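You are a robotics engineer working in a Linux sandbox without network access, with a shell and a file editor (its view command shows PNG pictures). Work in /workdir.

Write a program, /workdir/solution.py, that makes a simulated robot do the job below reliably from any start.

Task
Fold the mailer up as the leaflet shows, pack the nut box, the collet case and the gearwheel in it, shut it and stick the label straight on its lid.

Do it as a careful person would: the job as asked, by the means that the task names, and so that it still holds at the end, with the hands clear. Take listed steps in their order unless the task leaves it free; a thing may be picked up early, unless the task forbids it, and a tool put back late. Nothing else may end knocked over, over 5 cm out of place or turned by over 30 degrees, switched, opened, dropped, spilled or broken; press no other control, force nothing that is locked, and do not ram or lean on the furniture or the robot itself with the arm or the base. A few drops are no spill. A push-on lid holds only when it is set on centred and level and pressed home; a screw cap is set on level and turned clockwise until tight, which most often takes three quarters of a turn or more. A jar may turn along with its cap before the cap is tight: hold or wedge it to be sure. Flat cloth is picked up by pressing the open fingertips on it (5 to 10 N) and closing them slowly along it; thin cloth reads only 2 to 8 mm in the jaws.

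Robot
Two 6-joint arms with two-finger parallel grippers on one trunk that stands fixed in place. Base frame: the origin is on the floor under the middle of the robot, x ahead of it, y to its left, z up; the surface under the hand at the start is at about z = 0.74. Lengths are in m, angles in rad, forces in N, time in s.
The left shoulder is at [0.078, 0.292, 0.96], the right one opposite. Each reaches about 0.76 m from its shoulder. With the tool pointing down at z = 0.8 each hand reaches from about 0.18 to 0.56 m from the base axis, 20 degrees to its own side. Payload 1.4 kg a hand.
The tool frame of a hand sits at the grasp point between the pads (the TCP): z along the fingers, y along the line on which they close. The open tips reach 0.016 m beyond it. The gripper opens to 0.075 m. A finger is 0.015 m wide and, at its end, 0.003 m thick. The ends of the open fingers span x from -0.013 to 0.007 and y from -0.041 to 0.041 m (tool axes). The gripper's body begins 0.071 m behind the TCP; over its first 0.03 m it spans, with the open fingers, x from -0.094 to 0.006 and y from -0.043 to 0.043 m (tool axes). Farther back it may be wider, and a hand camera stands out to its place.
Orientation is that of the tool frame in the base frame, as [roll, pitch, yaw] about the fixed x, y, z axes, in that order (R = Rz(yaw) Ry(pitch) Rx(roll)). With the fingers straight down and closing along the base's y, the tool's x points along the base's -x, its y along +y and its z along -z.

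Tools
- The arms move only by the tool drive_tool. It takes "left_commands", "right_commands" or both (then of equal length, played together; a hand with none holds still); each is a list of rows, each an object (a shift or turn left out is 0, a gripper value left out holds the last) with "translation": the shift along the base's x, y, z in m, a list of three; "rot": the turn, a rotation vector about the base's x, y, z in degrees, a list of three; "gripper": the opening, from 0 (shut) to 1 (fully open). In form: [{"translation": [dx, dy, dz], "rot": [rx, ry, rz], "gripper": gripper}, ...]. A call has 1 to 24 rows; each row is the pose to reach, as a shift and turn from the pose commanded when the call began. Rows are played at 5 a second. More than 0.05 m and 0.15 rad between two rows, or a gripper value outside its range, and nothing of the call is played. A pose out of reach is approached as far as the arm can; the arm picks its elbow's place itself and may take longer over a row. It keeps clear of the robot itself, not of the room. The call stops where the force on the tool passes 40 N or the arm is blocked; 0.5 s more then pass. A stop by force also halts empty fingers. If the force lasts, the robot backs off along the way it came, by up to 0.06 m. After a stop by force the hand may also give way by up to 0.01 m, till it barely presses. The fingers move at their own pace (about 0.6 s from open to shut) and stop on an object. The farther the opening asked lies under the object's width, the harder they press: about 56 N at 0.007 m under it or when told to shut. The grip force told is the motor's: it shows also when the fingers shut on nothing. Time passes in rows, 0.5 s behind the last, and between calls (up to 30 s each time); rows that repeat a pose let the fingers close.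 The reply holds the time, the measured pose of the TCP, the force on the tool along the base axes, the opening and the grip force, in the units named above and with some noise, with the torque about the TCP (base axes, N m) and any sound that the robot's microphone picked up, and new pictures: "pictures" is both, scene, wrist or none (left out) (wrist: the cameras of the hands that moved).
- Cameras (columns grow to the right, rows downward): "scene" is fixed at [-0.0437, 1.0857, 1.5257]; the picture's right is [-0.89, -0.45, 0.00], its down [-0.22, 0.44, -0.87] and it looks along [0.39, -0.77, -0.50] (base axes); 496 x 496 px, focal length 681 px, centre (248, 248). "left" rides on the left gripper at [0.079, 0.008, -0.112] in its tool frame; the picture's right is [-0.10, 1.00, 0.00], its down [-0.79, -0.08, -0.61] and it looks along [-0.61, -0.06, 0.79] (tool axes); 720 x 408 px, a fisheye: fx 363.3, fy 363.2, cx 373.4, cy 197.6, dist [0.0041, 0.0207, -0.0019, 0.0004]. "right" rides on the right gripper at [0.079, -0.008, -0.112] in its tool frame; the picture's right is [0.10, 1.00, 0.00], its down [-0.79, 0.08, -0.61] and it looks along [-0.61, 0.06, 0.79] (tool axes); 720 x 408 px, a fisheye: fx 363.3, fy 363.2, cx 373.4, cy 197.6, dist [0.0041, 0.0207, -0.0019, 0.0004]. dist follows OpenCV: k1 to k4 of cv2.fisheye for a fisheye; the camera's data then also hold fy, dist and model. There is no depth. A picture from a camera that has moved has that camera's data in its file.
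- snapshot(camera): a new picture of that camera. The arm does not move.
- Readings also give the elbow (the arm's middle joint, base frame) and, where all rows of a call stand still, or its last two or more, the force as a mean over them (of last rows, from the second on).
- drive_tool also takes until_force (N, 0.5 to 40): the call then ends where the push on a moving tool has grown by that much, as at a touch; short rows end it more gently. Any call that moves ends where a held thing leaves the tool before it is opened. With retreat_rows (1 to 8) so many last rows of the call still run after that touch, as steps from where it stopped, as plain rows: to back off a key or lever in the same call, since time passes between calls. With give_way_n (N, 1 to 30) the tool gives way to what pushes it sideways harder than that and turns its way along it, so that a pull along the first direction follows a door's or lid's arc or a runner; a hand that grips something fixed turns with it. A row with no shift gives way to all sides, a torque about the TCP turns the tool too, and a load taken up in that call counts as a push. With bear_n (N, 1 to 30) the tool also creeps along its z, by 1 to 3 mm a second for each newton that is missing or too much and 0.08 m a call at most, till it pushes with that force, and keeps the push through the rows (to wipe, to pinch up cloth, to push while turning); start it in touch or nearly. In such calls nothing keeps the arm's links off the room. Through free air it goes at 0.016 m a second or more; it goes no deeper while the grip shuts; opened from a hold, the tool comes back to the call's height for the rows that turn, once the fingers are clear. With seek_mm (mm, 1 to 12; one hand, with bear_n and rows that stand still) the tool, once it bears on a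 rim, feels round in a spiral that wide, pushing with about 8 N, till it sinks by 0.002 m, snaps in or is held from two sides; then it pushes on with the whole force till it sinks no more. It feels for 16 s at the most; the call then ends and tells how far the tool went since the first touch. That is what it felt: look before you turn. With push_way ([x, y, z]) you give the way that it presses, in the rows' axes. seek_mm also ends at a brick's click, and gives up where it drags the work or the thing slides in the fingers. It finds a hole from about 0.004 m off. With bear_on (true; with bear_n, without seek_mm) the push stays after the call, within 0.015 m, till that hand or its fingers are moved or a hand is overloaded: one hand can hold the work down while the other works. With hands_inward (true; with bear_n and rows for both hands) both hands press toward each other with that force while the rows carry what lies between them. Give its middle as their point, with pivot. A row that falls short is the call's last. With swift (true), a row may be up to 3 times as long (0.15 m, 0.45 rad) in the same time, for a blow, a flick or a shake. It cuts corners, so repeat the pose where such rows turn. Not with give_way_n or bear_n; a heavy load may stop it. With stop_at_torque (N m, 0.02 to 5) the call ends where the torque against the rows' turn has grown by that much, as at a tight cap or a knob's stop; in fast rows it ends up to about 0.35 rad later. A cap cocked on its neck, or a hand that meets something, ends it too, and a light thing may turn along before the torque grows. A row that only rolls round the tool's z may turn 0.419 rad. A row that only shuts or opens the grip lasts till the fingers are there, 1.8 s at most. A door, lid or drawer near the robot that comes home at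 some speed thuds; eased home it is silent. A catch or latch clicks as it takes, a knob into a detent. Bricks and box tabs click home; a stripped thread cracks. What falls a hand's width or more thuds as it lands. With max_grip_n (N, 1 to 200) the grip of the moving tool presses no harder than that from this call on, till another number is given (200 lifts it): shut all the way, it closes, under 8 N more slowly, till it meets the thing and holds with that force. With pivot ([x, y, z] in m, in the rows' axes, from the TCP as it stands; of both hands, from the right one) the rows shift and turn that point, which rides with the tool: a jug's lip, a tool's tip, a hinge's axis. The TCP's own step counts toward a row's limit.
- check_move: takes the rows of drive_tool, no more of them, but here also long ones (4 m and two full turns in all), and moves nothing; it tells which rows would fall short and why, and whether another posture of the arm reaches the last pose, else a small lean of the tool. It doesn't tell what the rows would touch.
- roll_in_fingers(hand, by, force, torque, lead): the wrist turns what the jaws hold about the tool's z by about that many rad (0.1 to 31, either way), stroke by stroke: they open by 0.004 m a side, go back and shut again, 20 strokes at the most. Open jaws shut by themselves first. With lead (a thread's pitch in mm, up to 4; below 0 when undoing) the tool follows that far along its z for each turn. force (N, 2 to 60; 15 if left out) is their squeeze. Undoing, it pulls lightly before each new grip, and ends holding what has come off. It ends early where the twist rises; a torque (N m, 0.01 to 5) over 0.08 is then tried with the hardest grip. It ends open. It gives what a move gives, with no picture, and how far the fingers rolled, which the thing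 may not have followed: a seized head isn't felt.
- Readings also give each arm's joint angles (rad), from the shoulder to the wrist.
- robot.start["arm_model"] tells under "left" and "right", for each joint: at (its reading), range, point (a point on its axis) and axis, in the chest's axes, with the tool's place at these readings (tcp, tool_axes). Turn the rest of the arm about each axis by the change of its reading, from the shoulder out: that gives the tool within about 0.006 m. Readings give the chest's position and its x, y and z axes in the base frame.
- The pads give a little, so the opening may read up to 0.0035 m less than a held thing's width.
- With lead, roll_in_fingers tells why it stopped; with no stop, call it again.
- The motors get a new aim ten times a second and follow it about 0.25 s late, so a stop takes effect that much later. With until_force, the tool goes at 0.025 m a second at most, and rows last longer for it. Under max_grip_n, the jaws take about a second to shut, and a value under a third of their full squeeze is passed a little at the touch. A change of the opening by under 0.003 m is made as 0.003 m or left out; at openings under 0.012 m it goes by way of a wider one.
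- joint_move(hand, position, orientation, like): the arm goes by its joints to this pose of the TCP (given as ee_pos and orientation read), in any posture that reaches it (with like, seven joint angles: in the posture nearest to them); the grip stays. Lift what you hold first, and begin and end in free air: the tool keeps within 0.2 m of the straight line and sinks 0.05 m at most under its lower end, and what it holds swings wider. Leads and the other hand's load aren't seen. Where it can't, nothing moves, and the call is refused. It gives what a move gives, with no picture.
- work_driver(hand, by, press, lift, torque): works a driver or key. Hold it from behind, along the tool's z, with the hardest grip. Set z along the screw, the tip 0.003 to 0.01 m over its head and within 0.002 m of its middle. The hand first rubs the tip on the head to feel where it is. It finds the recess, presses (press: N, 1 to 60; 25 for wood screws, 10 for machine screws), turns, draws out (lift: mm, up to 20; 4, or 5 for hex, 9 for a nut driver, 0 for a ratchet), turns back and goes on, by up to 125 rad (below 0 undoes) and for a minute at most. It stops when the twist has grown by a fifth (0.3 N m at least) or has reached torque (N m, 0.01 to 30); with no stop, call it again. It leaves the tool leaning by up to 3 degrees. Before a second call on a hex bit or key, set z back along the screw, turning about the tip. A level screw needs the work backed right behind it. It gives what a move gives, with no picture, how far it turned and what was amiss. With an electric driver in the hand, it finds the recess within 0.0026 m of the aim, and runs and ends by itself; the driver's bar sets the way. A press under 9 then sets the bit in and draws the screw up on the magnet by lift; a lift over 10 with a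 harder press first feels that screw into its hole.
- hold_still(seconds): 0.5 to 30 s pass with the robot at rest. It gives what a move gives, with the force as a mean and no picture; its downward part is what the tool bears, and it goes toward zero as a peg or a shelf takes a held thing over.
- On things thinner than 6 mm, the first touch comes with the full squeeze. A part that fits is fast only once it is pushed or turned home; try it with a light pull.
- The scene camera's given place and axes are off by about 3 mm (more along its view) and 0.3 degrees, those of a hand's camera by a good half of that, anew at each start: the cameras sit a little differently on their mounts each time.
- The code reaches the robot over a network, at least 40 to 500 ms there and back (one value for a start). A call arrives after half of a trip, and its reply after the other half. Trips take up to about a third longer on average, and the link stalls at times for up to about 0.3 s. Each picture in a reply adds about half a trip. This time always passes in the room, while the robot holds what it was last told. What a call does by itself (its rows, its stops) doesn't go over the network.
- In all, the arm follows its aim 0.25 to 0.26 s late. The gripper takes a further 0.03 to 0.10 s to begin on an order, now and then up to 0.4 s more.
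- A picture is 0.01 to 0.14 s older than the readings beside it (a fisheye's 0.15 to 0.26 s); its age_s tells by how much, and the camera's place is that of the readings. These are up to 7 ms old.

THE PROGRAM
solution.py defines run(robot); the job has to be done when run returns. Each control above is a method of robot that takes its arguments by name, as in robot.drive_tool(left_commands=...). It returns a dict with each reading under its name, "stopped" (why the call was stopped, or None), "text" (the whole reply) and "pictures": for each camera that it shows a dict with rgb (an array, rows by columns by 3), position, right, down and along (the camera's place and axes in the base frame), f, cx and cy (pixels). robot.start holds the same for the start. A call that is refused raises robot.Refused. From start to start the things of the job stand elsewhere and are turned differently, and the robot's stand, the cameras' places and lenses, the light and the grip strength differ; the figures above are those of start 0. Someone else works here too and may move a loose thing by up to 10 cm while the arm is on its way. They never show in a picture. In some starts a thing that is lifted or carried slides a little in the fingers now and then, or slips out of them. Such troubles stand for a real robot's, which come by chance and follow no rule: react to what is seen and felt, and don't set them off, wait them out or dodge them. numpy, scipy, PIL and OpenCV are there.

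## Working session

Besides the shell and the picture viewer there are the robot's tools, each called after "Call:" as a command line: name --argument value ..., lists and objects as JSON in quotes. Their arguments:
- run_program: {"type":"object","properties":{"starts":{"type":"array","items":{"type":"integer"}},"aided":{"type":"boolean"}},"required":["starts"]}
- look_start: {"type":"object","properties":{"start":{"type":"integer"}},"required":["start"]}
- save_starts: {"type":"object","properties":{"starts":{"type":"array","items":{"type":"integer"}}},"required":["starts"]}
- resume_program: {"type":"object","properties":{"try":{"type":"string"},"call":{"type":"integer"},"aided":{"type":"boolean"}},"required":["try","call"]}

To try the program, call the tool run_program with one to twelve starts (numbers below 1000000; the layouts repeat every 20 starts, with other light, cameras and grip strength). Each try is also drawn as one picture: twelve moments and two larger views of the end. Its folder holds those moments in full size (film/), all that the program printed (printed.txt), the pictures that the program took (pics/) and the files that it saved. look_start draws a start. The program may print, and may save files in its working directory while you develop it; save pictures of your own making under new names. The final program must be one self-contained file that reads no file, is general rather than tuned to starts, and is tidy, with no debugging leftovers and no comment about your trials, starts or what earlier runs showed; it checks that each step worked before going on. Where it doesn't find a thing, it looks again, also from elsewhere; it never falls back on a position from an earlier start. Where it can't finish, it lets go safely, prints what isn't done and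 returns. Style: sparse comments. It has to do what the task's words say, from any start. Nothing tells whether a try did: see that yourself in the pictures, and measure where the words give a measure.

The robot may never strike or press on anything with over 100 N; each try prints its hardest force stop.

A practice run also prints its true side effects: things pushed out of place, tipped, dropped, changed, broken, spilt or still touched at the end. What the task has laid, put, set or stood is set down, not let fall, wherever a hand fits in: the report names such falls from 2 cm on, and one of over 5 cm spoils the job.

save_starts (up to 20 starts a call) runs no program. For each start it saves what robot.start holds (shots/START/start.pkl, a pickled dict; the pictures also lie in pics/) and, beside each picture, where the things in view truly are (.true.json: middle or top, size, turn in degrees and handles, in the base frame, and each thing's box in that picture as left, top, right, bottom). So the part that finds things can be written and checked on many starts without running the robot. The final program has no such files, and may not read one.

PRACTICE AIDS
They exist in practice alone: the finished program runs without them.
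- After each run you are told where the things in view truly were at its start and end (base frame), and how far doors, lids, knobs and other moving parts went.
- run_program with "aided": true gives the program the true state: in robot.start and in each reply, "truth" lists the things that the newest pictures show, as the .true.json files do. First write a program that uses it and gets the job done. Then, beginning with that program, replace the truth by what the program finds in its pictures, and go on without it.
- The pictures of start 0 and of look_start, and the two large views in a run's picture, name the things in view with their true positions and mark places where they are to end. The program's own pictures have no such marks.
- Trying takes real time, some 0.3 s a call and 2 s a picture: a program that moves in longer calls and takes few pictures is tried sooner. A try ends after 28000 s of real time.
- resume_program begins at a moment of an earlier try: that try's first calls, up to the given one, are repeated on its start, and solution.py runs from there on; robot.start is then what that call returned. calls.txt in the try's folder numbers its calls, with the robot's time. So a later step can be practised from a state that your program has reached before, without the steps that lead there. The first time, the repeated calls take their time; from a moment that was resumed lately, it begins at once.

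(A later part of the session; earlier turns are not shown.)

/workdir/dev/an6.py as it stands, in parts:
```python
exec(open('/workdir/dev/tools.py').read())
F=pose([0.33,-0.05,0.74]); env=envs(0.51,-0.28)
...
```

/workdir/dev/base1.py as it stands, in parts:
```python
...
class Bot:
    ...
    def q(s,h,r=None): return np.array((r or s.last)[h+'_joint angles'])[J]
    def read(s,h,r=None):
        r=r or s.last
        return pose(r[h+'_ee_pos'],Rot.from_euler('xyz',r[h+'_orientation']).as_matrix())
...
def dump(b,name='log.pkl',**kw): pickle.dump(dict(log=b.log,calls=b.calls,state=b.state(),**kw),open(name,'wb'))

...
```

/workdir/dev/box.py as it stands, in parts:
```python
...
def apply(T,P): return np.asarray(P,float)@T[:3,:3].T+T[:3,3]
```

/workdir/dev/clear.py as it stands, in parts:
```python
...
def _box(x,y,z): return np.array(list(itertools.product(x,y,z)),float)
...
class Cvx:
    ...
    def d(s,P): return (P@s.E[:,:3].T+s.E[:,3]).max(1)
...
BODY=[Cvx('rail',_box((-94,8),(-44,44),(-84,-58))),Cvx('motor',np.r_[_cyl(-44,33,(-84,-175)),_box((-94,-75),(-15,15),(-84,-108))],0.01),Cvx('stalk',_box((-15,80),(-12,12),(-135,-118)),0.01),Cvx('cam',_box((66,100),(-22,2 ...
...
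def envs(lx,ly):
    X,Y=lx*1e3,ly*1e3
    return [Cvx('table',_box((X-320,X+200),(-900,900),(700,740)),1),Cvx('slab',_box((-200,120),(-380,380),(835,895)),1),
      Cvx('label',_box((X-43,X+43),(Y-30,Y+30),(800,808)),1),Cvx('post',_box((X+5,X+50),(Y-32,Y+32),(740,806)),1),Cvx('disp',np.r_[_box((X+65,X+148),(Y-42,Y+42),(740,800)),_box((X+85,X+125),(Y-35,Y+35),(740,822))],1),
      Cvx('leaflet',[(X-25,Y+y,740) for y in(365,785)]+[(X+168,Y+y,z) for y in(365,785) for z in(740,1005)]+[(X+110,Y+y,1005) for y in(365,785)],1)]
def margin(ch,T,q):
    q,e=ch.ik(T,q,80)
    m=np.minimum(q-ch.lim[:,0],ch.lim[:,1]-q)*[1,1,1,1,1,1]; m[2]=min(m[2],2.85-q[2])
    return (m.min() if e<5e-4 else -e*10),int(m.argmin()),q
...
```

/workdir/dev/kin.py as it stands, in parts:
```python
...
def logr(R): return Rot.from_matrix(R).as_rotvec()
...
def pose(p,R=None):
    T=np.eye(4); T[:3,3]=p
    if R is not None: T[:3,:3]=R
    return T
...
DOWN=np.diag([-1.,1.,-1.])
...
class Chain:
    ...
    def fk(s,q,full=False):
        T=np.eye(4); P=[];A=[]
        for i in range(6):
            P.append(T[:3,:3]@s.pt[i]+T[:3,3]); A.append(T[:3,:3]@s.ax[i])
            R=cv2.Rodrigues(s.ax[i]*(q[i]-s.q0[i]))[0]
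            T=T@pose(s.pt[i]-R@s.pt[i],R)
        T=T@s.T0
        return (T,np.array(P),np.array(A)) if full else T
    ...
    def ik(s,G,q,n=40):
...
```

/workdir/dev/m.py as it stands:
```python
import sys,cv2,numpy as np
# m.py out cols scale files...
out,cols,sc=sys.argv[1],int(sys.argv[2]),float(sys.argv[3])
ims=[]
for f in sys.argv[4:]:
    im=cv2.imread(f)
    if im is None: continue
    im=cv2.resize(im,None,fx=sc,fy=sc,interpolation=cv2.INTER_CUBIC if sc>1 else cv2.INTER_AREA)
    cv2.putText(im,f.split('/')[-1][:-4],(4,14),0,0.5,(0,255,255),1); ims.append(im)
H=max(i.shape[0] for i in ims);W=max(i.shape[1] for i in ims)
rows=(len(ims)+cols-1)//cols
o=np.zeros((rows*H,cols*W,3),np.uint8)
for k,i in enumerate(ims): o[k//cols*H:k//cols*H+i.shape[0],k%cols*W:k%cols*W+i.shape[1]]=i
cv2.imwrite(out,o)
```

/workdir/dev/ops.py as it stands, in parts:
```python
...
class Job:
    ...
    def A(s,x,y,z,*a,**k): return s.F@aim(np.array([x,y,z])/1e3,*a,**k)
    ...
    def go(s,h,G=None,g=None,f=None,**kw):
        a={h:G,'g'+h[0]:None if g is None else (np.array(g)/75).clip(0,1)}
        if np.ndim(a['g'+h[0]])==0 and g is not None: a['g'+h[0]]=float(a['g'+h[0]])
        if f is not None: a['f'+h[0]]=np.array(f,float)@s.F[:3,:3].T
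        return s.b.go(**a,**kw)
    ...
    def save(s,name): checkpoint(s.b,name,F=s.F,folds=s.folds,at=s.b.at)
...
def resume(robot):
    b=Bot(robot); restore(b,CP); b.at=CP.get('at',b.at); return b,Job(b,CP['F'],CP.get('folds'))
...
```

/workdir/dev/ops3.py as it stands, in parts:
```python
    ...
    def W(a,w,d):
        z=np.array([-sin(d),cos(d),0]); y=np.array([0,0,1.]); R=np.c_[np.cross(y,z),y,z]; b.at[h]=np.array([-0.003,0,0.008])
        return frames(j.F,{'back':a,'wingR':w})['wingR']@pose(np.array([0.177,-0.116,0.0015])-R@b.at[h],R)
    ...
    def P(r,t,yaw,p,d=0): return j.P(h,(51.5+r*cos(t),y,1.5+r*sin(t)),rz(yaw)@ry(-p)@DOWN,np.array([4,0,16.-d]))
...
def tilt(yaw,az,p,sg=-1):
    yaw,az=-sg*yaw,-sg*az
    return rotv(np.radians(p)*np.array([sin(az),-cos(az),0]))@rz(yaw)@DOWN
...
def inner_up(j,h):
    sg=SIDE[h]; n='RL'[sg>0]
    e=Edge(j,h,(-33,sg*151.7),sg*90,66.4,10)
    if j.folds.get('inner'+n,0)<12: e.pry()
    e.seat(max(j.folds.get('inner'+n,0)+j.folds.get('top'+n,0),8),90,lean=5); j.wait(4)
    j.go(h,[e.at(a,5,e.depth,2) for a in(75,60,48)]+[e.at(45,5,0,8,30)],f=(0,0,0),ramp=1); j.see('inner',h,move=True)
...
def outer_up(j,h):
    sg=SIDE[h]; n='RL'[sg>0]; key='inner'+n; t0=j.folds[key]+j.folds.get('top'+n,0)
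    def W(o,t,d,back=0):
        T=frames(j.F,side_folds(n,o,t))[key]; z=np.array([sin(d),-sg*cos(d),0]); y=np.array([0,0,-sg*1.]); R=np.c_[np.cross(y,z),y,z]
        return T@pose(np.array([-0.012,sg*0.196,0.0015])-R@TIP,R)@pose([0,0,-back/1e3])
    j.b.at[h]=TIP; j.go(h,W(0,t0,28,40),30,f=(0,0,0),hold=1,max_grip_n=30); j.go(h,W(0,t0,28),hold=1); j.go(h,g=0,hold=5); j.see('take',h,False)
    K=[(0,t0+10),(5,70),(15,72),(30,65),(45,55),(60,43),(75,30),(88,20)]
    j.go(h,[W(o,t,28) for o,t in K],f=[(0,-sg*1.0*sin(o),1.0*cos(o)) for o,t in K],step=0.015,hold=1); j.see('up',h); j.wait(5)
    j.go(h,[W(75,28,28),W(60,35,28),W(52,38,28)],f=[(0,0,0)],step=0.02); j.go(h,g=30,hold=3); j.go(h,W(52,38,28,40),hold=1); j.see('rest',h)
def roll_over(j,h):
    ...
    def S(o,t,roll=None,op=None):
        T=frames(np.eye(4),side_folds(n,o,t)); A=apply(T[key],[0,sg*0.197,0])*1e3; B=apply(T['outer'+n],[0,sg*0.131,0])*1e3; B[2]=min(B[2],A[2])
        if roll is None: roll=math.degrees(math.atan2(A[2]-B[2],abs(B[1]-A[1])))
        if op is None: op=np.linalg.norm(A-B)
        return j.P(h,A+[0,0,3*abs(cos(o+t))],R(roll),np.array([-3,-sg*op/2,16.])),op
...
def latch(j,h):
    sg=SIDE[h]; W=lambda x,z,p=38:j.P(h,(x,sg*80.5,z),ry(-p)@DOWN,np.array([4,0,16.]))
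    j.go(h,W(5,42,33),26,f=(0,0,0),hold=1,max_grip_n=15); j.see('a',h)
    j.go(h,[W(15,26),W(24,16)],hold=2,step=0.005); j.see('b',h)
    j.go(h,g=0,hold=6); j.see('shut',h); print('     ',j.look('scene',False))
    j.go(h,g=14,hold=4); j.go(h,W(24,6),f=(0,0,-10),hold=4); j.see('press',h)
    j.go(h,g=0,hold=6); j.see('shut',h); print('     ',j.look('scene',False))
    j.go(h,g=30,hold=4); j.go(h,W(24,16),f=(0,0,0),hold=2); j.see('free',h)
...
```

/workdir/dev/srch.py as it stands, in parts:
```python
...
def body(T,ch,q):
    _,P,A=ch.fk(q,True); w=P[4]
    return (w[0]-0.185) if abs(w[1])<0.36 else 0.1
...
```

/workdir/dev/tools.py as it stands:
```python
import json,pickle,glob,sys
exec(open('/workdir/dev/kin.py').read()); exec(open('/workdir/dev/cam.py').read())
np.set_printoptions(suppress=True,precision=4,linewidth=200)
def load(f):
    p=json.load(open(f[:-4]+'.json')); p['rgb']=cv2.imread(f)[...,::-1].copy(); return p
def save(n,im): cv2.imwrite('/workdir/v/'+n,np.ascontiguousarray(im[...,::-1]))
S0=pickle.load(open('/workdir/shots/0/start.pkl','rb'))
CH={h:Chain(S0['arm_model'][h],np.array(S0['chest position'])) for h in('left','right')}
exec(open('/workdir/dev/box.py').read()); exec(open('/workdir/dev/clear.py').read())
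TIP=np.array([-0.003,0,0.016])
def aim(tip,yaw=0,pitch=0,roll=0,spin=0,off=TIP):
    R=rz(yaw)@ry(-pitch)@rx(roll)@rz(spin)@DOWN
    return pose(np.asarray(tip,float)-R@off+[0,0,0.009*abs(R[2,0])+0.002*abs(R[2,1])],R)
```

```bash
cd /workdir/dev; ./pr | sed 's/| M [^]]*]//' | cut -c1-170 | head -22
```

```text
/workdir/runs/064_start9/
by n172 p -80,-70,30 lag -0,-0,-1 F 0.2,1.0,-1.7 op 0.0 g 38.4 
up n173 p -54,-71,34 lag -3,1,-1 F 1.2,0.5,-0.6 op 0.0 g 38.4  -1 0 back 72 beR 82 front 93 feL -9 feR 80
rest n175 p -81,-141,107 lag 0,1,2 F -0.4,-0.7,1.8 op 0.0 g 38.7  -1 0 back 72 front 86 feL -9 feR 80 innerR 20
by n178 p 85,-71,27 lag -1,1,-2 F 0.3,1.2,-1.1 op 0.0 g 38.1 
up n179 p 61,-73,29 lag -1,3,5 F -2.1,-0.3,1.4 op 0.0 g 38.5  -1 0 back 88 beR 82 front 86 feL -9 feR 80 wingR 27
rest n181 p 84,-142,101 lag 1,2,4 F -0.1,-0.2,0.9 op 0.0 g 38.7  -1 0 back 82 beR 82 front 86 feL -9 wingR 22
CHECKPOINT g 182
seat n186 p -32,-150,67 lag -1,-1,1 F -0.3,1.9,0.1 op 40.1 g 0.2  -1 0 beR 82 front 86 feL -9 feR 80 innerR 80 outerR 9 topR 10
inner n189 p -35,-208,76 lag 2,2,1 F 0.2,0.1,0.7 op 39.9 g 0.1  -1 0 back 81 front 86 feL -9 feR 80 innerR 40
 TEXT 191 ["right hand out of reach, approached as far as the arm can: row 7 (row 7: the arm would meet the robot's body; short by 0.009 m and 0.157 rad)"]
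take n193 p -12,-182,33 lag -0,-4,-4 F 7.7,10.2,-2.0 op 2.4 g 31.4 
up n194 p -13,-67,114 lag 1,-6,-2 F 4.7,3.7,-6.5 op 2.4 g 30.5  -1 3 front 83 feL -9 feR 88 innerR 27 outerL 3 outerR 85 wingR 22
rest n199 p -29,-123,137 lag -1,-4,-3 F 3.3,4.4,-6.0 op 30.3 g 0.1  -1 0 back 80 front 83 feL -9 innerR 38 wingR 22
CHECKPOINT g2 200
over n202 p -5,-31,81 lag -0,-2,-2 F 6.4,6.1,-9.7 op 0.0 g 2.9  -1 0 back 80 beR 82 front 83 feL -9 feR 80 outerR 47
CHECKPOINT h 203
open n204 p -1,-25,76 lag 1,-6,3 F 6.8,12.5,-3.3 op 70.4 g 0.0  -1 0 beR 82 front 83 feL -9 feR 86 innerR 37 outerR 40 wingR 22
carry n206 p -0,-30,79 lag 0,-10,-3 F 7.1,12.5,-7.7 op 52.4 g 0.2  -1 0 beR 82 front 81 feL -9 feR 80 innerR 37 outerR 40
down n208 p -0,-39,51 lag 0,-8,-2 F 6.5,6.5,-10.7 op 37.2 g 0.1  -1 0 back 80 beR 82 front 81 feL -9 feR 80 innerR 37 outerR 40
down n210 p 1,-50,40 lag -1,-6,-3 F 7.4,6.1,-12.5 op 29.2 g 0.0  -1 0 back 80 beR 82 front 81 feL -9 feR 80 innerR 37 outerR 40
CHECKPOINT i 211
```

```bash
cd /workdir/dev; python3 - <<'E'
import pickle,numpy as np
np.set_printoptions(suppress=True,precision=4,linewidth=200)
L=pickle.load(open('../runs/064_start9/log.pkl','rb'))
for i,(a,kw,r,cmd) in enumerate(L['calls']):
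    if 'out of reach' in r['text']:
        for k in(i-1,i,i+1):
            a,kw,r,cmd=L['calls'][k]; print(k,len(a['right_commands']),cmd['right'][:3,3],r['right_ee_pos'],r['right_orientation'],r['right_joint angles'],[l for l in r['text'].split('\n') if 'reach' in l or 'command' in l])
            from scipy.spatial.transform import Rotation as R; print(R.from_matrix(cmd['right'][:3,:3]).as_euler('xyz'))
E
python3 m.py ../v/a.png 4 0.6 ../runs/064_start9/film/0[3-9]*.png ../runs/064_start9/film/11*.png
```

```text
11 5 [ 0.3172 -0.2273  0.8367] [0.3154, -0.2288, 0.8355] [3.007, 0.171, 3.121] [0.178, 0.126, 0.0, 2.293, 0.531, 1.473, 0.197] []
[3.0051 0.1816 3.1173]
12 8 [ 0.3082 -0.2632  0.8074] [0.3088, -0.2568, 0.8115] [2.353, 0.339, 2.828] [-0.314, 0.178, 0.0, 2.641, -0.016, 0.782, 0.0] ["right hand out of reach, approached as far as the arm can: row 7 (row 7: the arm would meet the robot's body; short by 0.009 m and 0.157 rad)"]
[2.1818 0.3463 2.7424]
13 3 [ 0.3262 -0.237   0.7847] [0.3269, -0.2299, 0.7908] [2.347, 0.339, 2.836] [-0.185, 0.311, 0.0, 2.641, -0.257, 0.824, 0.155] []
[2.1829 0.3404 2.75  ]
```

View /workdir/v/a.png

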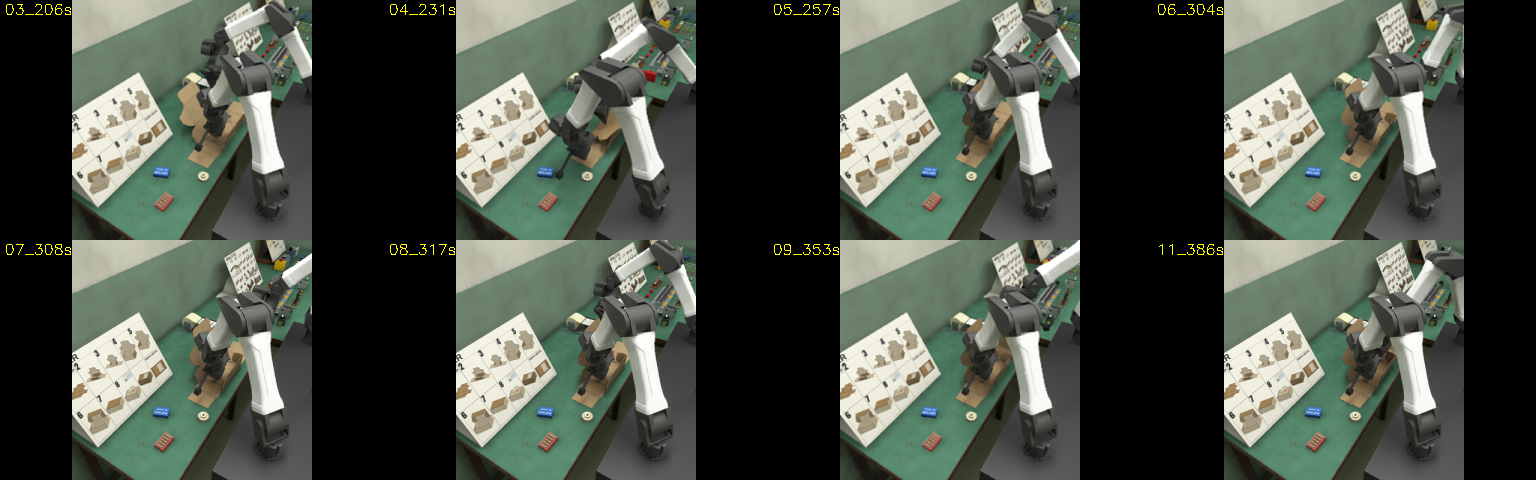

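```bash
cd /workdir/dev; cat > e17.py <<'E'
def run(robot):
    b=Bot(robot); rng=np.random.default_rng(0); D=[]
    b.go(left=pose([0.3,0.45,1.0],DOWN),right=pose([0.38,-0.2,0.85],DOWN),hold=2); h='right'; q0=b.q(h); A=b.cmd[h]
    while len(D)<700:
        w=rng.uniform([0.08,-0.55,0.86],[0.27,0.08,1.08]); R=tilt(rng.uniform(-110,110),rng.uniform(-180,180),rng.uniform(0,60),-1)
        p=w+0.264*R[:,2]
        if p[0]<0.24 or p[2]<0.755 or p[2]>0.92: continue
        G=pose(p,R); q,e=b.ch[h].ik(G,q0,80)
        if e>1e-4: continue
        r=robot.check_move(right_commands=[{'translation':(p-A[:3,3]).tolist(),'rot':np.degrees(logr(R@A[:3,:3].T)).tolist()}])
        D.append((G,q,r['text']))
    pickle.dump(D,open('body.pkl','wb')); print(D[0][2][:600])
E
./mk e17.py
```

```text
(no output)
```

Call:
run_program --starts '[9]' --aided true

```text
start 9: the program ran to its end; ended at 51 s after 701 calls; force stops 0; side effects: none; picture: runs/065_start9/film.png
truly, at the start (base frame, m): mailer middle [0.38, -0.086, 0.741], turned -84.0 degrees; nut box middle [0.446, 0.284, 0.748], turned 22.0 degrees; mailer inside top [0.384, -0.085, 0.743], turned -84.0 degrees; collet case middle [0.367, 0.377, 0.748], turned -94.0 degrees; gearwheel middle [0.304, 0.219, 0.748], turned -131.0 degrees; label middle [0.56, -0.28, 0.806], turned -90.0 degrees; mailer left inner wall middle [0.36, 0.1, 0.741], turned to -0.0 degrees (shut 90.0, open 0.0); mailer front wall middle [0.296, -0.095, 0.741], turned to 0.0 degrees (shut 90.0, open 0.0); mailer left wall top middle [0.364, 0.065, 0.741], turned to -0.0 degrees (shut 90.0, open 0.0); mailer left front ear middle [0.287, 0.007, 0.741], turned to -0.0 degrees (shut 90.0, open 0.0); mailer left outer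 wall middle [0.367, 0.03, 0.741], turned to -0.0 degrees (shut 90.0, open 0.0); mailer right front ear middle [0.308, -0.197, 0.741], turned to -0.0 degrees (shut 90.0, open 0.0); mailer left back ear middle [0.451, 0.025, 0.741], turned to 0.0 degrees (shut 90.0, open 0.0); mailer right outer wall middle [0.392, -0.201, 0.741], turned to -0.0 degrees (shut 90.0, open 0.0); mailer back wall middle [0.463, -0.077, 0.741], turned to -0.0 degrees (shut 90.0, open 0.0); leaflet middle [0.634, 0.293, 0.873], turned -91.0 degrees
truly, at the end (base frame, m): mailer middle [0.38, -0.086, 0.741], turned -84.0 degrees; nut box middle [0.446, 0.284, 0.748], turned 22.0 degrees; mailer inside top [0.384, -0.085, 0.743], turned -84.0 degrees; collet case middle [0.367, 0.377, 0.748], turned -94.0 degrees; gearwheel middle [0.304, 0.219, 0.748], turned -131.0 degrees; label middle [0.56, -0.28, 0.806], turned -90.0 degrees; mailer right outer wall middle [0.392, -0.201, 0.741], turned to -0.0 degrees (shut 90.0, open 0.0); mailer right wall top middle [0.396, -0.237, 0.741], turned to -0.0 degrees (shut 90.0, open 0.0); mailer right front ear middle [0.308, -0.197, 0.741], turned to -0.0 degrees (shut 90.0, open 0.0); mailer right inner wall middle [0.399, -0.272, 0.741], turned to -0.0 degrees (shut 90.0, open 0.0); mailer right back ear middle [0.472, -0.179, 0.741], turned to 0.0 degrees (shut 90.0, open 0.0); mailer front wall middle [0.296, -0.095, 0.741], turned to 0.0 degrees (shut 90.0, open 0.0); mailer back wall middle [0.463, -0.077, 0.741], turned to -0.0 degrees (shut 90.0, open 0.0); mailer right lid wing middle [0.555, -0.164, 0.741], turned to 0.0 degrees (shut 90.0, open 0.0); mailer lid middle [0.545, -0.068, 0.741], turned to -0.0 degrees (shut 90.0, open 0.0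); mailer left front ear middle [0.287, 0.007, 0.741], turned to -0.0 degrees (shut 90.0, open 0.0)
truly, parts that move: mailer left inner wall turns from 90 (shut) to 0 (open) degrees: -0 at the start, -0 to -0 on the way, -0 at the end; mailer front wall turns from 90 (shut) to 0 (open) degrees: 0 at the start, 0 to 0 on the way, 0 at the end; mailer left wall top turns from 90 (shut) to 0 (open) degrees: -0 at the start, -0 to -0 on the way, -0 at the end; mailer left front ear turns from 90 (shut) to 0 (open) degrees: -0 at the start, -0 to -0 on the way, -0 at the end; mailer left outer wall turns from 90 (shut) to 0 (open) degrees: -0 at the start, -0 to -0 on the way, -0 at the end; mailer right front ear turns from 90 (shut) to 0 (open) degrees: -0 at the start, -0 to -0 on the way, -0 at the end; mailer left back ear turns from 90 (shut) to 0 (open) degrees: 0 at the start, 0 to 0 on the way, 0 at the end; mailer right outer wall turns from 90 (shut) to 0 (open) degrees: -0 at the start, -0 to -0 on the way, -0 at the end
every row is in reach
```

```bash
cd /workdir/dev; cat > an13.py <<'E'
exec(open('tools.py').read()); import re,collections
D=pickle.load(open('../runs/065_start9/body.pkl','rb')); ch=CH['right']
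print(collections.Counter(re.sub(r'[-\d.]+','#',t)[:110] for _,_,t in D).most_common(6))
print(ch.pt,ch.ax)
ok=np.array(['every row is in reach' in t for _,_,t in D]); Q=np.array([q for _,q,_ in D]); W=np.array([ch.fk(q,True)[1][4] for q in Q]); W3=np.array([ch.fk(q,True)[1][3] for q in Q]); G=np.array([g for g,_,_ in D])
print('j3 ok max',np.sort(Q[ok,2])[-6:],'bad min',np.sort(Q[~ok,2])[:6])
def hist(name,v,bins,m=None):
    m=np.ones(len(v),bool) if m is None else m
    print(name,' '.join(f'{a:.2f}:{(ok&m&(v>=a)&(v<b)).sum()}/{(m&(v>=a)&(v<b)).sum()}' for a,b in zip(bins,bins[1:])))
hist('j3',Q[:,2],np.arange(1.8,3.1,.1)); hist('wx',W[:,0],np.arange(.06,.3,.02)); hist('wz',W[:,2],np.arange(.84,1.1,.03))
for lo,hi in((-.55,-.4),(-.4,-.2),(-.2,-.1),(-.1,.1)):
  for zl,zh in((.8,.94),(.94,1.0),(1.0,1.2)): hist(f'y{lo} z{zl}',W[:,0],np.arange(.06,.3,.03),(W[:,1]>lo)&(W[:,1]<hi)&(W[:,2]>zl)&(W[:,2]<zh))
E
python3 an13.py
```

```text
[('every row is in reach', 640), ("right hand would fall short: row # (row #: the arm would meet the robot's body; short by # m and # rad; no cle", 58), ("right hand would fall short: row # (row #: the arm would meet the robot's body; short by # m and # rad; anothe", 2)]
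[[ 0.06   -0.3001  0.9192]
 [ 0.0767 -0.2891  0.9601]
 [ 0.1517 -0.2395  1.2083]
 [ 0.3622 -0.1005  1.2051]
 [ 0.3951 -0.0787  1.1311]
 [ 0.3621 -0.1003  1.0958]] [[ 0.      0.      1.    ]
 [-0.5512  0.8344  0.    ]
 [-0.5512  0.8344  0.    ]
 [-0.5512  0.8344  0.    ]
 [-0.8344 -0.5512 -0.0001]
 [-0.0028  0.0044 -1.    ]]
j3 ok max [3.0069 3.0148 3.0234 3.0266 3.0293 3.0307] bad min [1.5661 1.6842 1.7289 1.8378 2.016  2.0523]
j3 1.80:28/29 1.90:33/33 2.00:24/28 2.10:38/41 2.20:46/48 2.30:62/64 2.40:77/82 2.50:112/118 2.60:72/83 2.70:55/60 2.80:32/41 2.90:15/24
wx 0.06:0/0 0.08:0/0 0.10:0/0 0.12:0/0 0.14:0/0 0.16:2/5 0.18:10/16 0.20:18/27 0.22:48/57 0.24:51/65 0.26:83/92
wz 0.84:11/11 0.87:26/31 0.90:63/75 0.93:141/165 0.96:174/185 0.99:132/138 1.02:66/67 1.05:26/26
y-0.55 z0.8 0.06:0/0 0.09:0/0 0.12:0/0 0.15:0/0 0.18:2/4 0.21:0/3 0.24:6/8
y-0.55 z0.94 0.06:0/0 0.09:0/0 0.12:0/0 0.15:0/0 0.18:1/1 0.21:6/7 0.24:14/17
y-0.55 z1.0 0.06:0/0 0.09:0/0 0.12:0/0 0.15:0/0 0.18:0/0 0.21:3/4 0.24:7/7
y-0.4 z0.8 0.06:0/0 0.09:0/0 0.12:0/0 0.15:0/0 0.18:0/0 0.21:2/2 0.24:4/5
y-0.4 z0.94 0.06:0/0 0.09:0/0 0.12:0/0 0.15:0/0 0.18:0/0 0.21:9/12 0.24:12/14
y-0.4 z1.0 0.06:0/0 0.09:0/0 0.12:0/0 0.15:0/0 0.18:3/4 0.21:3/4 0.24:3/3
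y-0.2 z0.8 0.06:0/0 0.09:0/0 0.12:0/0 0.15:0/0 0.18:1/1 0.21:3/3 0.24:3/4
y-0.2 z0.94 0.06:0/0 0.09:0/0 0.12:0/0 0.15:0/0 0.18:0/2 0.21:1/3 0.24:0/0
y-0.2 z1.0 0.06:0/0 0.09:0/0 0.12:0/0 0.15:0/0 0.18:0/0 0.21:3/3 0.24:4/4
y-0.1 z0.8 0.06:0/0 0.09:0/0 0.12:0/0 0.15:0/1 0.18:0/3 0.21:9/10 0.24:10/14
y-0.1 z0.94 0.06:0/0 0.09:0/0 0.12:0/0 0.15:0/1 0.18:2/3 0.21:6/7 0.24:12/17
y-0.1 z1.0 0.06:0/0 0.09:0/0 0.12:0/0 0.15:0/0 0.18:1/1 0.21:8/8 0.24:6/6
```

```bash
cd /workdir/dev; cat >> an13.py <<'E'
print('-----')
pts={'cam':(0.085,-0.008,-0.12),'mot':(-0.044,0,-0.13),'wr':(-0.044,0,-0.22)}
sh=[float(re.search(r'short by ([\d.]+) m',t).group(1)) if not o else 0 for (_,_,t),o in zip(D,ok)]
X={k:np.array([apply(g,p) for g in G]) for k,p in pts.items()}; X['w3']=W3
for i in sorted(np.where(~ok)[0],key=lambda i:X['cam'][i,0])[::2]: print(*[f'{k} {np.round(v[i],2)}' for k,v in X.items()],np.round(np.degrees(Q[i])).astype(int),sh[i])
for k in X: print(k,'ok min x',np.sort(X[k][ok,0])[:8])
E
python3 an13.py | sed -n '/-----/,$p' | sed 's/  */ /g'
```

```text
-----
cam [ 0.11 -0.13 0.82] mot [ 0.2 -0.14 0.91] wr [ 0.15 -0.16 0.97] w3 [ 0.15 -0.18 0.99] [ 52 6 165 -30 105 44] 0.059
cam [0.11 0.05 0.8 ] mot [ 0.21 -0.02 0.85] wr [ 0.16 -0.07 0.9 ] w3 [ 0.17 -0.09 0.92] [ 63 40 143 -55 104 82] 0.117
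cam [ 0.12 -0.35 0.83] mot [ 0.23 -0.4 0.89] wr [ 0.18 -0.43 0.96] w3 [ 0.19 -0.4 0.99] [-37 10 161 -4 54 -16] 0.059
cam [ 0.12 -0.21 0.86] mot [ 0.22 -0.27 0.93] wr [ 0.17 -0.26 1. ] w3 [ 0.16 -0.27 1.02] [ 14 -19 171 -3 98 41] 0.022
cam [ 0.13 -0.23 0.84] mot [ 0.22 -0.25 0.92] wr [ 0.17 -0.25 1. ] w3 [ 0.16 -0.26 1.01] [ 20 -13 171 -14 100 27] 0.029
cam [ 0.13 -0.42 0.83] mot [ 0.22 -0.45 0.92] wr [ 0.16 -0.45 0.98] w3 [ 0.17 -0.42 1.01] [-48 3 159 -12 58 -26] 0.072
cam [ 0.14 -0.07 0.85] mot [ 0.24 -0.14 0.88] wr [ 0.2 -0.19 0.95] w3 [ 0.19 -0.19 0.96] [ 40 20 161 -41 84 74] 0.038
cam [ 0.14 -0.28 0.86] mot [ 0.21 -0.23 0.95] wr [ 0.15 -0.25 1.02] w3 [ 0.14 -0.26 1.03] [ 27 -28 171 -6 94 -2] 0.015
cam [ 0.14 -0.36 0.82] mot [ 0.25 -0.39 0.88] wr [ 0.2 -0.45 0.94] w3 [ 0.22 -0.41 0.98] [-35 17 153 5 37 -26] 0.044
cam [ 0.14 -0.23 0.87] mot [ 0.24 -0.25 0.95] wr [ 0.2 -0.31 1. ] w3 [ 0.17 -0.28 1.02] [ 9 -15 169 -21 55 19] 0.009
cam [0.14 0.09 0.8 ] mot [0.23 0.14 0.88] wr [0.19 0.09 0.95] w3 [0.2 0.07 0.97] [ 70 47 99 -4 102 34] 0.134
cam [ 0.15 -0.15 0.82] mot [ 0.26 -0.14 0.88] wr [ 0.25 -0.2 0.94] w3 [ 0.22 -0.19 0.96] [ 34 22 153 -30 65 30] 0.048
cam [0.15 0.07 0.85] mot [ 0.2 -0.05 0.86] wr [ 0.13 -0.08 0.91] w3 [ 0.15 -0.11 0.92] [ 65 36 150 -57 123 116] 0.053
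cam [ 0.15 -0.04 0.83] mot [ 0.26 -0.01 0.9 ] wr [ 0.23 -0.06 0.97] w3 [ 0.23 -0.06 0.99] [ 55 27 131 -12 87 37] 0.055
cam [ 0.15 -0.11 0.87] mot [ 0.24 -0.03 0.92] wr [ 0.19 -0.01 1. ] w3 [ 0.21 -0.03 1.03] [ 60 24 124 22 125 25] 0.013
cam [ 0.16 -0.03 0.87] mot [ 0.26 -0.09 0.93] wr [ 0.21 -0.11 1. ] w3 [ 0.21 -0.13 1.02] [ 49 11 144 -10 104 70] 0.009
cam [ 0.16 -0.11 0.81] mot [ 0.23 -0.17 0.9 ] wr [ 0.15 -0.18 0.96] w3 [ 0.15 -0.21 0.97] [ 43 11 170 -51 116 57] 0.027
cam [ 0.16 -0.32 0.85] mot [ 0.27 -0.29 0.92] wr [ 0.22 -0.24 0.97] w3 [ 0.21 -0.27 1. ] [ 10 3 163 -17 131 -1] 0.03
cam [ 0.16 -0.22 0.86] mot [ 0.29 -0.26 0.88] wr [ 0.27 -0.28 0.97] w3 [ 0.27 -0.27 0.99] [ 9 16 150 2 74 27] 0.009
cam [ 0.16 -0.1 0.83] mot [ 0.22 -0.06 0.94] wr [ 0.17 -0.12 1. ] w3 [ 0.16 -0.14 1.01] [ 57 9 153 -37 93 14] 0.056
cam [ 0.17 -0.01 0.8 ] mot [ 0.25 -0.06 0.89] wr [ 0.2 -0.02 0.96] w3 [ 0.23 -0.04 0.99] [ 57 30 125 28 130 91] 0.033
cam [ 0.17 -0.09 0.79] mot [ 0.26 -0.09 0.88] wr [ 0.22 -0.15 0.93] w3 [ 0.2 -0.16 0.94] [ 46 30 153 -60 80 33] 0.041
cam [ 0.17 -0.25 0.86] mot [ 0.25 -0.33 0.93] wr [ 0.19 -0.34 1. ] w3 [ 0.18 -0.32 1.01] [-11 -8 167 -16 76 34] 0.008
cam [ 0.17 -0.34 0.85] mot [ 0.27 -0.43 0.87] wr [ 0.22 -0.47 0.93] w3 [ 0.24 -0.44 0.97] [-38 25 147 0 41 6] 0.015
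cam [ 0.17 -0.31 0.85] mot [ 0.29 -0.29 0.91] wr [ 0.26 -0.23 0.97] w3 [ 0.25 -0.27 1.01] [ 8 9 153 -1 138 10] 0.012
cam [ 0.17 -0.33 0.84] mot [ 0.21 -0.45 0.89] wr [ 0.13 -0.46 0.94] w3 [ 0.15 -0.42 0.97] [-52 17 165 -40 41 29] 0.023
cam [ 0.18 -0.16 0.85] mot [ 0.3 -0.13 0.89] wr [ 0.29 -0.17 0.97] w3 [ 0.27 -0.16 0.99] [ 34 23 139 -1 69 18] 0.01
cam [ 0.18 -0.37 0.85] mot [ 0.23 -0.47 0.91] wr [ 0.2 -0.45 0.99] w3 [ 0.2 -0.44 1.01] [-46 9 152 -6 81 18] 0.02
cam [ 0.2 -0.16 0.85] mot [ 0.19 -0.03 0.88] wr [ 0.15 -0.05 0.96] w3 [ 0.16 -0.07 0.98] [ 67 24 140 -9 108 -26] 0.008
cam [ 0.25 -0.14 0.94] mot [ 0.21 -0.03 0.89] wr [0.19 0.01 0.96] w3 [0.21 0. 0.99] [ 64 35 118 45 116 -42] 0.003
cam ok min x [0.1152 0.1245 0.1281 0.1328 0.1344 0.1347 0.135 0.1353]
mot ok min x [0.1791 0.1794 0.182 0.1878 0.1909 0.1927 0.193 0.1963]
wr ok min x [0.1225 0.1254 0.1298 0.1324 0.135 0.1361 0.1366 0.1393]
w3 ok min x [0.1067 0.1258 0.1301 0.1376 0.1415 0.1417 0.1528 0.1547]
```

```bash
cd /workdir/dev; cat > an14.py <<'E'
exec(open('tools.py').read()); import re
from scipy.optimize import minimize
D=pickle.load(open('../runs/065_start9/body.pkl','rb'))
ok=np.array(['every row is in reach' in t for _,_,t in D]); G=[g for g,_,_ in D]
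V=np.concatenate([c.P[::3] for c in BODY]+[c.V for c in BODY]); nm=np.concatenate([[c.name]*len(c.P[::3]) for c in BODY]+[[c.name]*len(c.V) for c in BODY]); P=np.array([apply(g,V) for g in G])
def dd(x,arg=False):
    d=np.sqrt(np.maximum(P[...,0]-x[0],0)**2+np.maximum(np.abs(P[...,1])-x[1],0)**2+np.maximum(np.maximum(x[2]-P[...,2],P[...,2]-x[3]),0)**2)
    return (d.min(1)-x[4],nm[d.argmin(1)]) if arg else d.min(1)-x[4]
loss=lambda x:np.log1p(np.exp(np.clip(np.where(ok,-1,1)*dd(x)/0.003,-30,3))).sum()
for x0 in([0.12,0.38,0.835,0.895,0.03],[0.12,0.38,0.7,0.85,0.04],[0.1,0.35,0.75,0.83,0.06]):
    f=minimize(loss,x0,method='Nelder-Mead',options=dict(maxfev=500)); d,n=dd(f.x,True); print(f.x,f.fun,'bad passing',np.sort(d[~ok])[-8:],'ok failing',np.sort(d[ok])[:8],n[ok][np.argsort(d[ok])[:8]])
print(BODY[-1].V.min(0),BODY[-1].V.max(0))
E
python3 an14.py
```

```text
[0.1437 0.4474 0.8299 0.8174 0.0282] 42.77011115652205 bad passing [-0.0019 -0.0019 -0.0004  0.0012  0.0015  0.0032  0.0083  0.0205] ok failing [-0.0196 -0.0176 -0.0149 -0.0146 -0.0137 -0.0059 -0.0048 -0.0033] ['wrist' 'wrist' 'cam' 'wrist' 'cam' 'cam' 'cam' 'cam']
[0.159  0.4617 0.4535 0.8386 0.0055] 46.42677209972824 bad passing [-0.0008 -0.0004  0.0003  0.0009  0.0023  0.0052  0.0065  0.0219] ok failing [-0.0055 -0.0055 -0.0055 -0.0055 -0.0055 -0.0055 -0.0052 -0.0045] ['wrist' 'wrist' 'cam' 'cam' 'cam' 'wrist' 'cam' 'rail']
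[0.1591 0.4617 0.6287 0.8393 0.0052] 46.43111193861818 bad passing [-0.0008 -0.0008  0.      0.001   0.0025  0.0054  0.0063  0.0215] ok failing [-0.0052 -0.0052 -0.0052 -0.0052 -0.0052 -0.0052 -0.0052 -0.0043] ['wrist' 'wrist' 'cam' 'cam' 'cam' 'wrist' 'cam' 'rail']
[-0.084 -0.045 -0.275] [-0.004  0.045 -0.175]
```

```bash
cd /workdir/dev
python3 - <<'E'
s=open('clear.py').read()
s=s.replace("_box((-200,120),(-380,380),(835,895))","_box((-200,168),(-470,470),(600,848))").replace("m[2]=min(m[2],2.85-q[2])","pass")
open('clear.py','w').write(s)
s=open('base1.py').read()
s=s.replace("""            short=[h for h in P if any(l.startswith(h+' hand') and str(len(a[h+'_commands'])) in re.findall(r'\\d+',l.split('(')[0]) for l in extra)]""",
"""            short=[h for h in P if any(l.startswith(h+' hand') and np.allclose(rows[i+int(re.findall(r'\\d+',l.split('(')[0])[-1])-1][h][0],s.cmd[h],atol=1e-3) for l in extra)]""")
open('base1.py','w').write(s)
s=open('ops3.py').read()
s=s.replace("j.go(h,W(0,t0,28,40),30,f=(0,0,0),hold=1,max_grip_n=30); j.go(h,W(0,t0,28),hold=1)","j.go(h,W(0,t0,12,40),30,f=(0,0,0),hold=1,max_grip_n=12); j.go(h,W(0,t0,12),hold=1)")
s=s.replace("[W(o,t,28) for o,t in K]","[W(o,t,np.interp(o,[0,45],[12,28])) for o,t in K]")
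s=s.replace("[0,sg*0.197,0])*1e3","[0.008,sg*0.197,0])*1e3").replace("[0,sg*0.131,0])*1e3","[0.008,sg*0.131,0])*1e3").replace("j.go(h,W(5,42,33),26","j.go(h,W(12,42,33),26").replace("[W(15,26),W(24,16)]","[W(20,26),W(24,16)]")
open('ops3.py','w').write(s)
E
cat > e16.py <<'E'
def run(robot):
    b,j=resume(robot); h='right'
    j.go(h,[j.A(20,-215,130,0,10)])
    inner_up(j,h); outer_up(j,h); j.folds['outerR']=max(j.folds.get('outerR',0),45); j.folds['innerR']=min(j.folds['innerR'],40); j.save('g2')
    roll_over(j,h)
    j.save('j'); dump(b)
E
./mk ../runs/064_start9/cp_g.pkl e16.py
```

```text
(no output)
```

Call:
resume_program --try "064_start9" --call 182 --aided true

```text
start 9: the program ran to its end; ended at 387 s after 45 calls; force stops 0; side effects: spares box is still touched; spares box right back ear is still touched; picture: runs/066_start9/film.png
truly, at the start (base frame, m): mailer middle [0.38, -0.086, 0.741], turned -84.0 degrees; nut box middle [0.446, 0.284, 0.748], turned 22.0 degrees; mailer inside top [0.384, -0.085, 0.743], turned -84.0 degrees; collet case middle [0.367, 0.377, 0.748], turned -94.0 degrees; gearwheel middle [0.304, 0.219, 0.748], turned -131.0 degrees; label middle [0.56, -0.28, 0.806], turned -90.0 degrees; mailer left inner wall middle [0.36, 0.1, 0.741], turned to -0.0 degrees (shut 90.0, open 0.0); mailer front wall middle [0.296, -0.095, 0.741], turned to 0.0 degrees (shut 90.0, open 0.0); mailer left wall top middle [0.364, 0.065, 0.741], turned to -0.0 degrees (shut 90.0, open 0.0); mailer left front ear middle [0.287, 0.007, 0.741], turned to -0.0 degrees (shut 90.0, open 0.0); mailer left outer wall middle [0.367, 0.03, 0.741], turned to -0.0 degrees (shut 90.0, open 0.0); mailer right front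 ear middle [0.308, -0.197, 0.741], turned to -0.0 degrees (shut 90.0, open 0.0); mailer left back ear middle [0.451, 0.025, 0.741], turned to 0.0 degrees (shut 90.0, open 0.0); mailer right outer wall middle [0.392, -0.201, 0.741], turned to -0.0 degrees (shut 90.0, open 0.0); mailer back wall middle [0.463, -0.077, 0.741], turned to -0.0 degrees (shut 90.0, open 0.0); leaflet middle [0.634, 0.293, 0.873], turned -91.0 degrees
truly, at the end (base frame, m): mailer middle [0.353, -0.044, 0.741], turned -91.0 degrees; nut box middle [0.446, 0.284, 0.748], turned 22.0 degrees; mailer inside top [0.357, -0.044, 0.743], turned -91.0 degrees; collet case middle [0.367, 0.377, 0.748], turned -94.0 degrees; gearwheel middle [0.304, 0.219, 0.748], turned -131.0 degrees; label middle [0.56, -0.28, 0.806], turned -90.0 degrees; mailer right back ear middle [0.396, -0.138, 0.777], turned to 54.2 degrees (shut 90.0, open 0.0); mailer right outer wall middle [0.351, -0.155, 0.758], turned to 29.6 degrees (shut 90.0, open 0.0); mailer left outer wall middle [0.355, 0.072, 0.742], turned to 0.0 degrees (shut 90.0, open 0.0); mailer right front ear middle [0.317, -0.13, 0.775], turned to 70.3 degrees (shut 90.0, open 0.0); mailer left front ear middle [0.296, 0.06, 0.772], turned to -9.3 degrees (shut 90.0, open 0.0); mailer right wall top middle [0.35, -0.187, 0.775], turned to -0.2 degrees (shut 90.0, open 0.0); mailer left back ear middle [0.417, 0.058, 0.771], turned to -0.6 degrees (shut 90.0, open 0.0); mailer left wall top middle [0.356, 0.108, 0.742], turned to -0.1 degrees (shut 90.0, open 0.0); mailer front wall middle [0.297, -0.043, 0.773], turned to 82.3 degrees (shut 90.0, open 0.0); mailer right inner wall middle [0.35, -0.203, 0.805], turned to 34.7 degrees (shut 90.0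, open 0.0)
truly, parts that move: mailer left inner wall turns from 90 (shut) to 0 (open) degrees: -0 at the start, -0 to 0.1 on the way, 0.1 at the end; mailer front wall turns from 90 (shut) to 0 (open) degrees: 0 at the start, 0 to 92.7 on the way, 82.3 at the end; mailer left wall top turns from 90 (shut) to 0 (open) degrees: -0 at the start, -0.1 to -0 on the way, -0.1 at the end; mailer left front ear turns from 90 (shut) to 0 (open) degrees: -0 at the start, -9.3 to -0 on the way, -9.3 at the end; mailer left outer wall turns from 90 (shut) to 0 (open) degrees: -0 at the start, -0 to -0 on the way, 0 at the end; mailer right front ear turns from 90 (shut) to 0 (open) degrees: -0 at the start, -0 to 88.2 on the way, 70.3 at the end; mailer left back ear turns from 90 (shut) to 0 (open) degrees: 0 at the start, -0.6 to 0 on the way, -0.6 at the end; mailer right outer wall turns from 90 (shut) to 0 (open) degrees: -0 at the start, -0 to 83.7 on the way, 29.6 at the end
seat n186 p -32,-150,66 lag -1,-2,1 F -0.3,1.8,0.3 op 40.1 g 0.5 | M [0.353, -0.044, 0.741] -1 0 beR 82 front 86 feL -9 feR 80 innerR 82 outerR 8 topR 10
inner n189 p -34,-208,76 lag 1,1,1 F 0.1,0.2,0.5 op 39.9 g 0.0 | M [0.353, -0.044, 0.741] -1 0 back 81 front 86 feL -9 feR 80 innerR 41
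take n193 p -13,-187,29 lag 1,2,1 F 0.4,1.2,-0.4 op 2.7 g 12.4 
up n194 p -10,-76,111 lag -2,3,1 F -1.3,1.5,1.5 op 2.7 g 13.2 | M [0.353, -0.044, 0.741] -1 0 front 83 feL -9 feR 88 innerR 25 outerR 84 wingR 22
rest n199 p -30,-128,132 lag -1,1,2 F -0.8,-0.2,2.0 op 29.8 g 0.1 | M [0.353, -0.044, 0.741] -1 0 back 80 front 83 feL -9 feR 80 innerR 38 wingR 22
CHECKPOINT g2 200
over n202 p -7,-38,75 lag 2,3,5 F -0.6,-0.4,1.7 op 0.0 g 7.5 | M [0.353, -0.044, 0.741] -1 0 back 80 beR 82 front 83 feL -9 feR 80 innerR 38 outerR 46
CHECKPOINT h 203
open n204 p 6,-34,76 lag 2,1,2 F 0.2,0.7,-0.4 op 70.0 g 0.0 | M [0.353, -0.044, 0.741] -1 0 beR 82 front 83 feL -9 feR 80 innerR 35 outerR 32
carry n206 p 6,-37,77 lag 2,-2,-1 F 0.7,1.1,-1.3 op 51.3 g 0.1 | M [0.353, -0.044, 0.741] -1 0 beR 82 feL -9 feR 80 innerR 35 outerR 35 wingR 22
down n208 p 6,-44,47 lag 2,-3,1 F 0.1,-0.0,-0.1 op 37.4 g 0.0 | M [0.353, -0.044, 0.741] -1 0 beR 82 front 80 feL -9 feR 80 innerR 35 outerR 35
down n210 p 10,-55,39 lag -2,-1,-2 F 0.2,-0.1,-1.2 op 28.7 g 0.0 | M [0.353, -0.044, 0.741] -1 0 beR 77 front 84 feL -9 feR 77 innerR 35 outerR 35
CHECKPOINT i 211
a n212 p 9,-81,40 lag 3,0,2 F -0.2,-0.3,1.2 op 25.7 g 0.2 | M [0.353, -0.044, 0.741] -1 0 beR 67 front 84 feL -9 feR 76 innerR 35 outerR 35
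b n214 p 23,-77,18 lag 1,-3,-2 F 1.5,-0.3,-2.7 op 25.7 g 0.1 | M [0.353, -0.044, 0.741] -1 0 beR 61 front 84 feL -9 feR 76 innerR 35 outerR 32
shut n216 p 23,-81,16 lag 1,0,-0 F 0.6,-0.1,-0.9 op 0.0 g 14.8 | M [0.353, -0.044, 0.741] -1 0 beR 66 front 84 feL -9 feR 76 innerR 35 outerR 35
      M [0.353, -0.044, 0.741] -1 0 beR 66 front 84 feL -9 feR 76 innerR 35 outerR 35
press n220 p 26,-79,6 lag -2,-2,0 F -0.9,-0.1,-8.3 op 13.9 g 0.1 | M [0.353, -0.044, 0.741] -1 0 back 72 beR 56 front 88 feL -9 feR 78 outerR 26
shut n222 p 27,-82,4 lag -3,2,2 F -2.3,0.0,-6.3 op 0.0 g 3.7 | M [0.353, -0.044, 0.741] -1 0 beR 60 front 88 feL -9 feR 83 innerR 35 outerR 34
      M [0.353, -0.044, 0.741] -1 0 beR 60 front 88 feL -9 feR 83 innerR 35 outerR 34
free n226 p 23,-78,14 lag 1,-2,2 F -1.1,-0.9,2.6 op 29.9 g 0.0 | M [0.353, -0.044, 0.741] -1 0 beR 54 front 82 feL -9 feR 70 innerR 35 outerR 30
CHECKPOINT j 227
```

```bash
cd /workdir/dev; cat > e16.py <<'E'
def run(robot):
    b,j=resume(robot); h='right'
    j.folds['outerR']=46; j.folds['innerR']=38; j.folds['topR']=0
    roll_over(j,h)
    j.save('j'); dump(b)
E
./mk ../runs/066_start9/cp_g2.pkl e16.py
```

```text
(no output)
```

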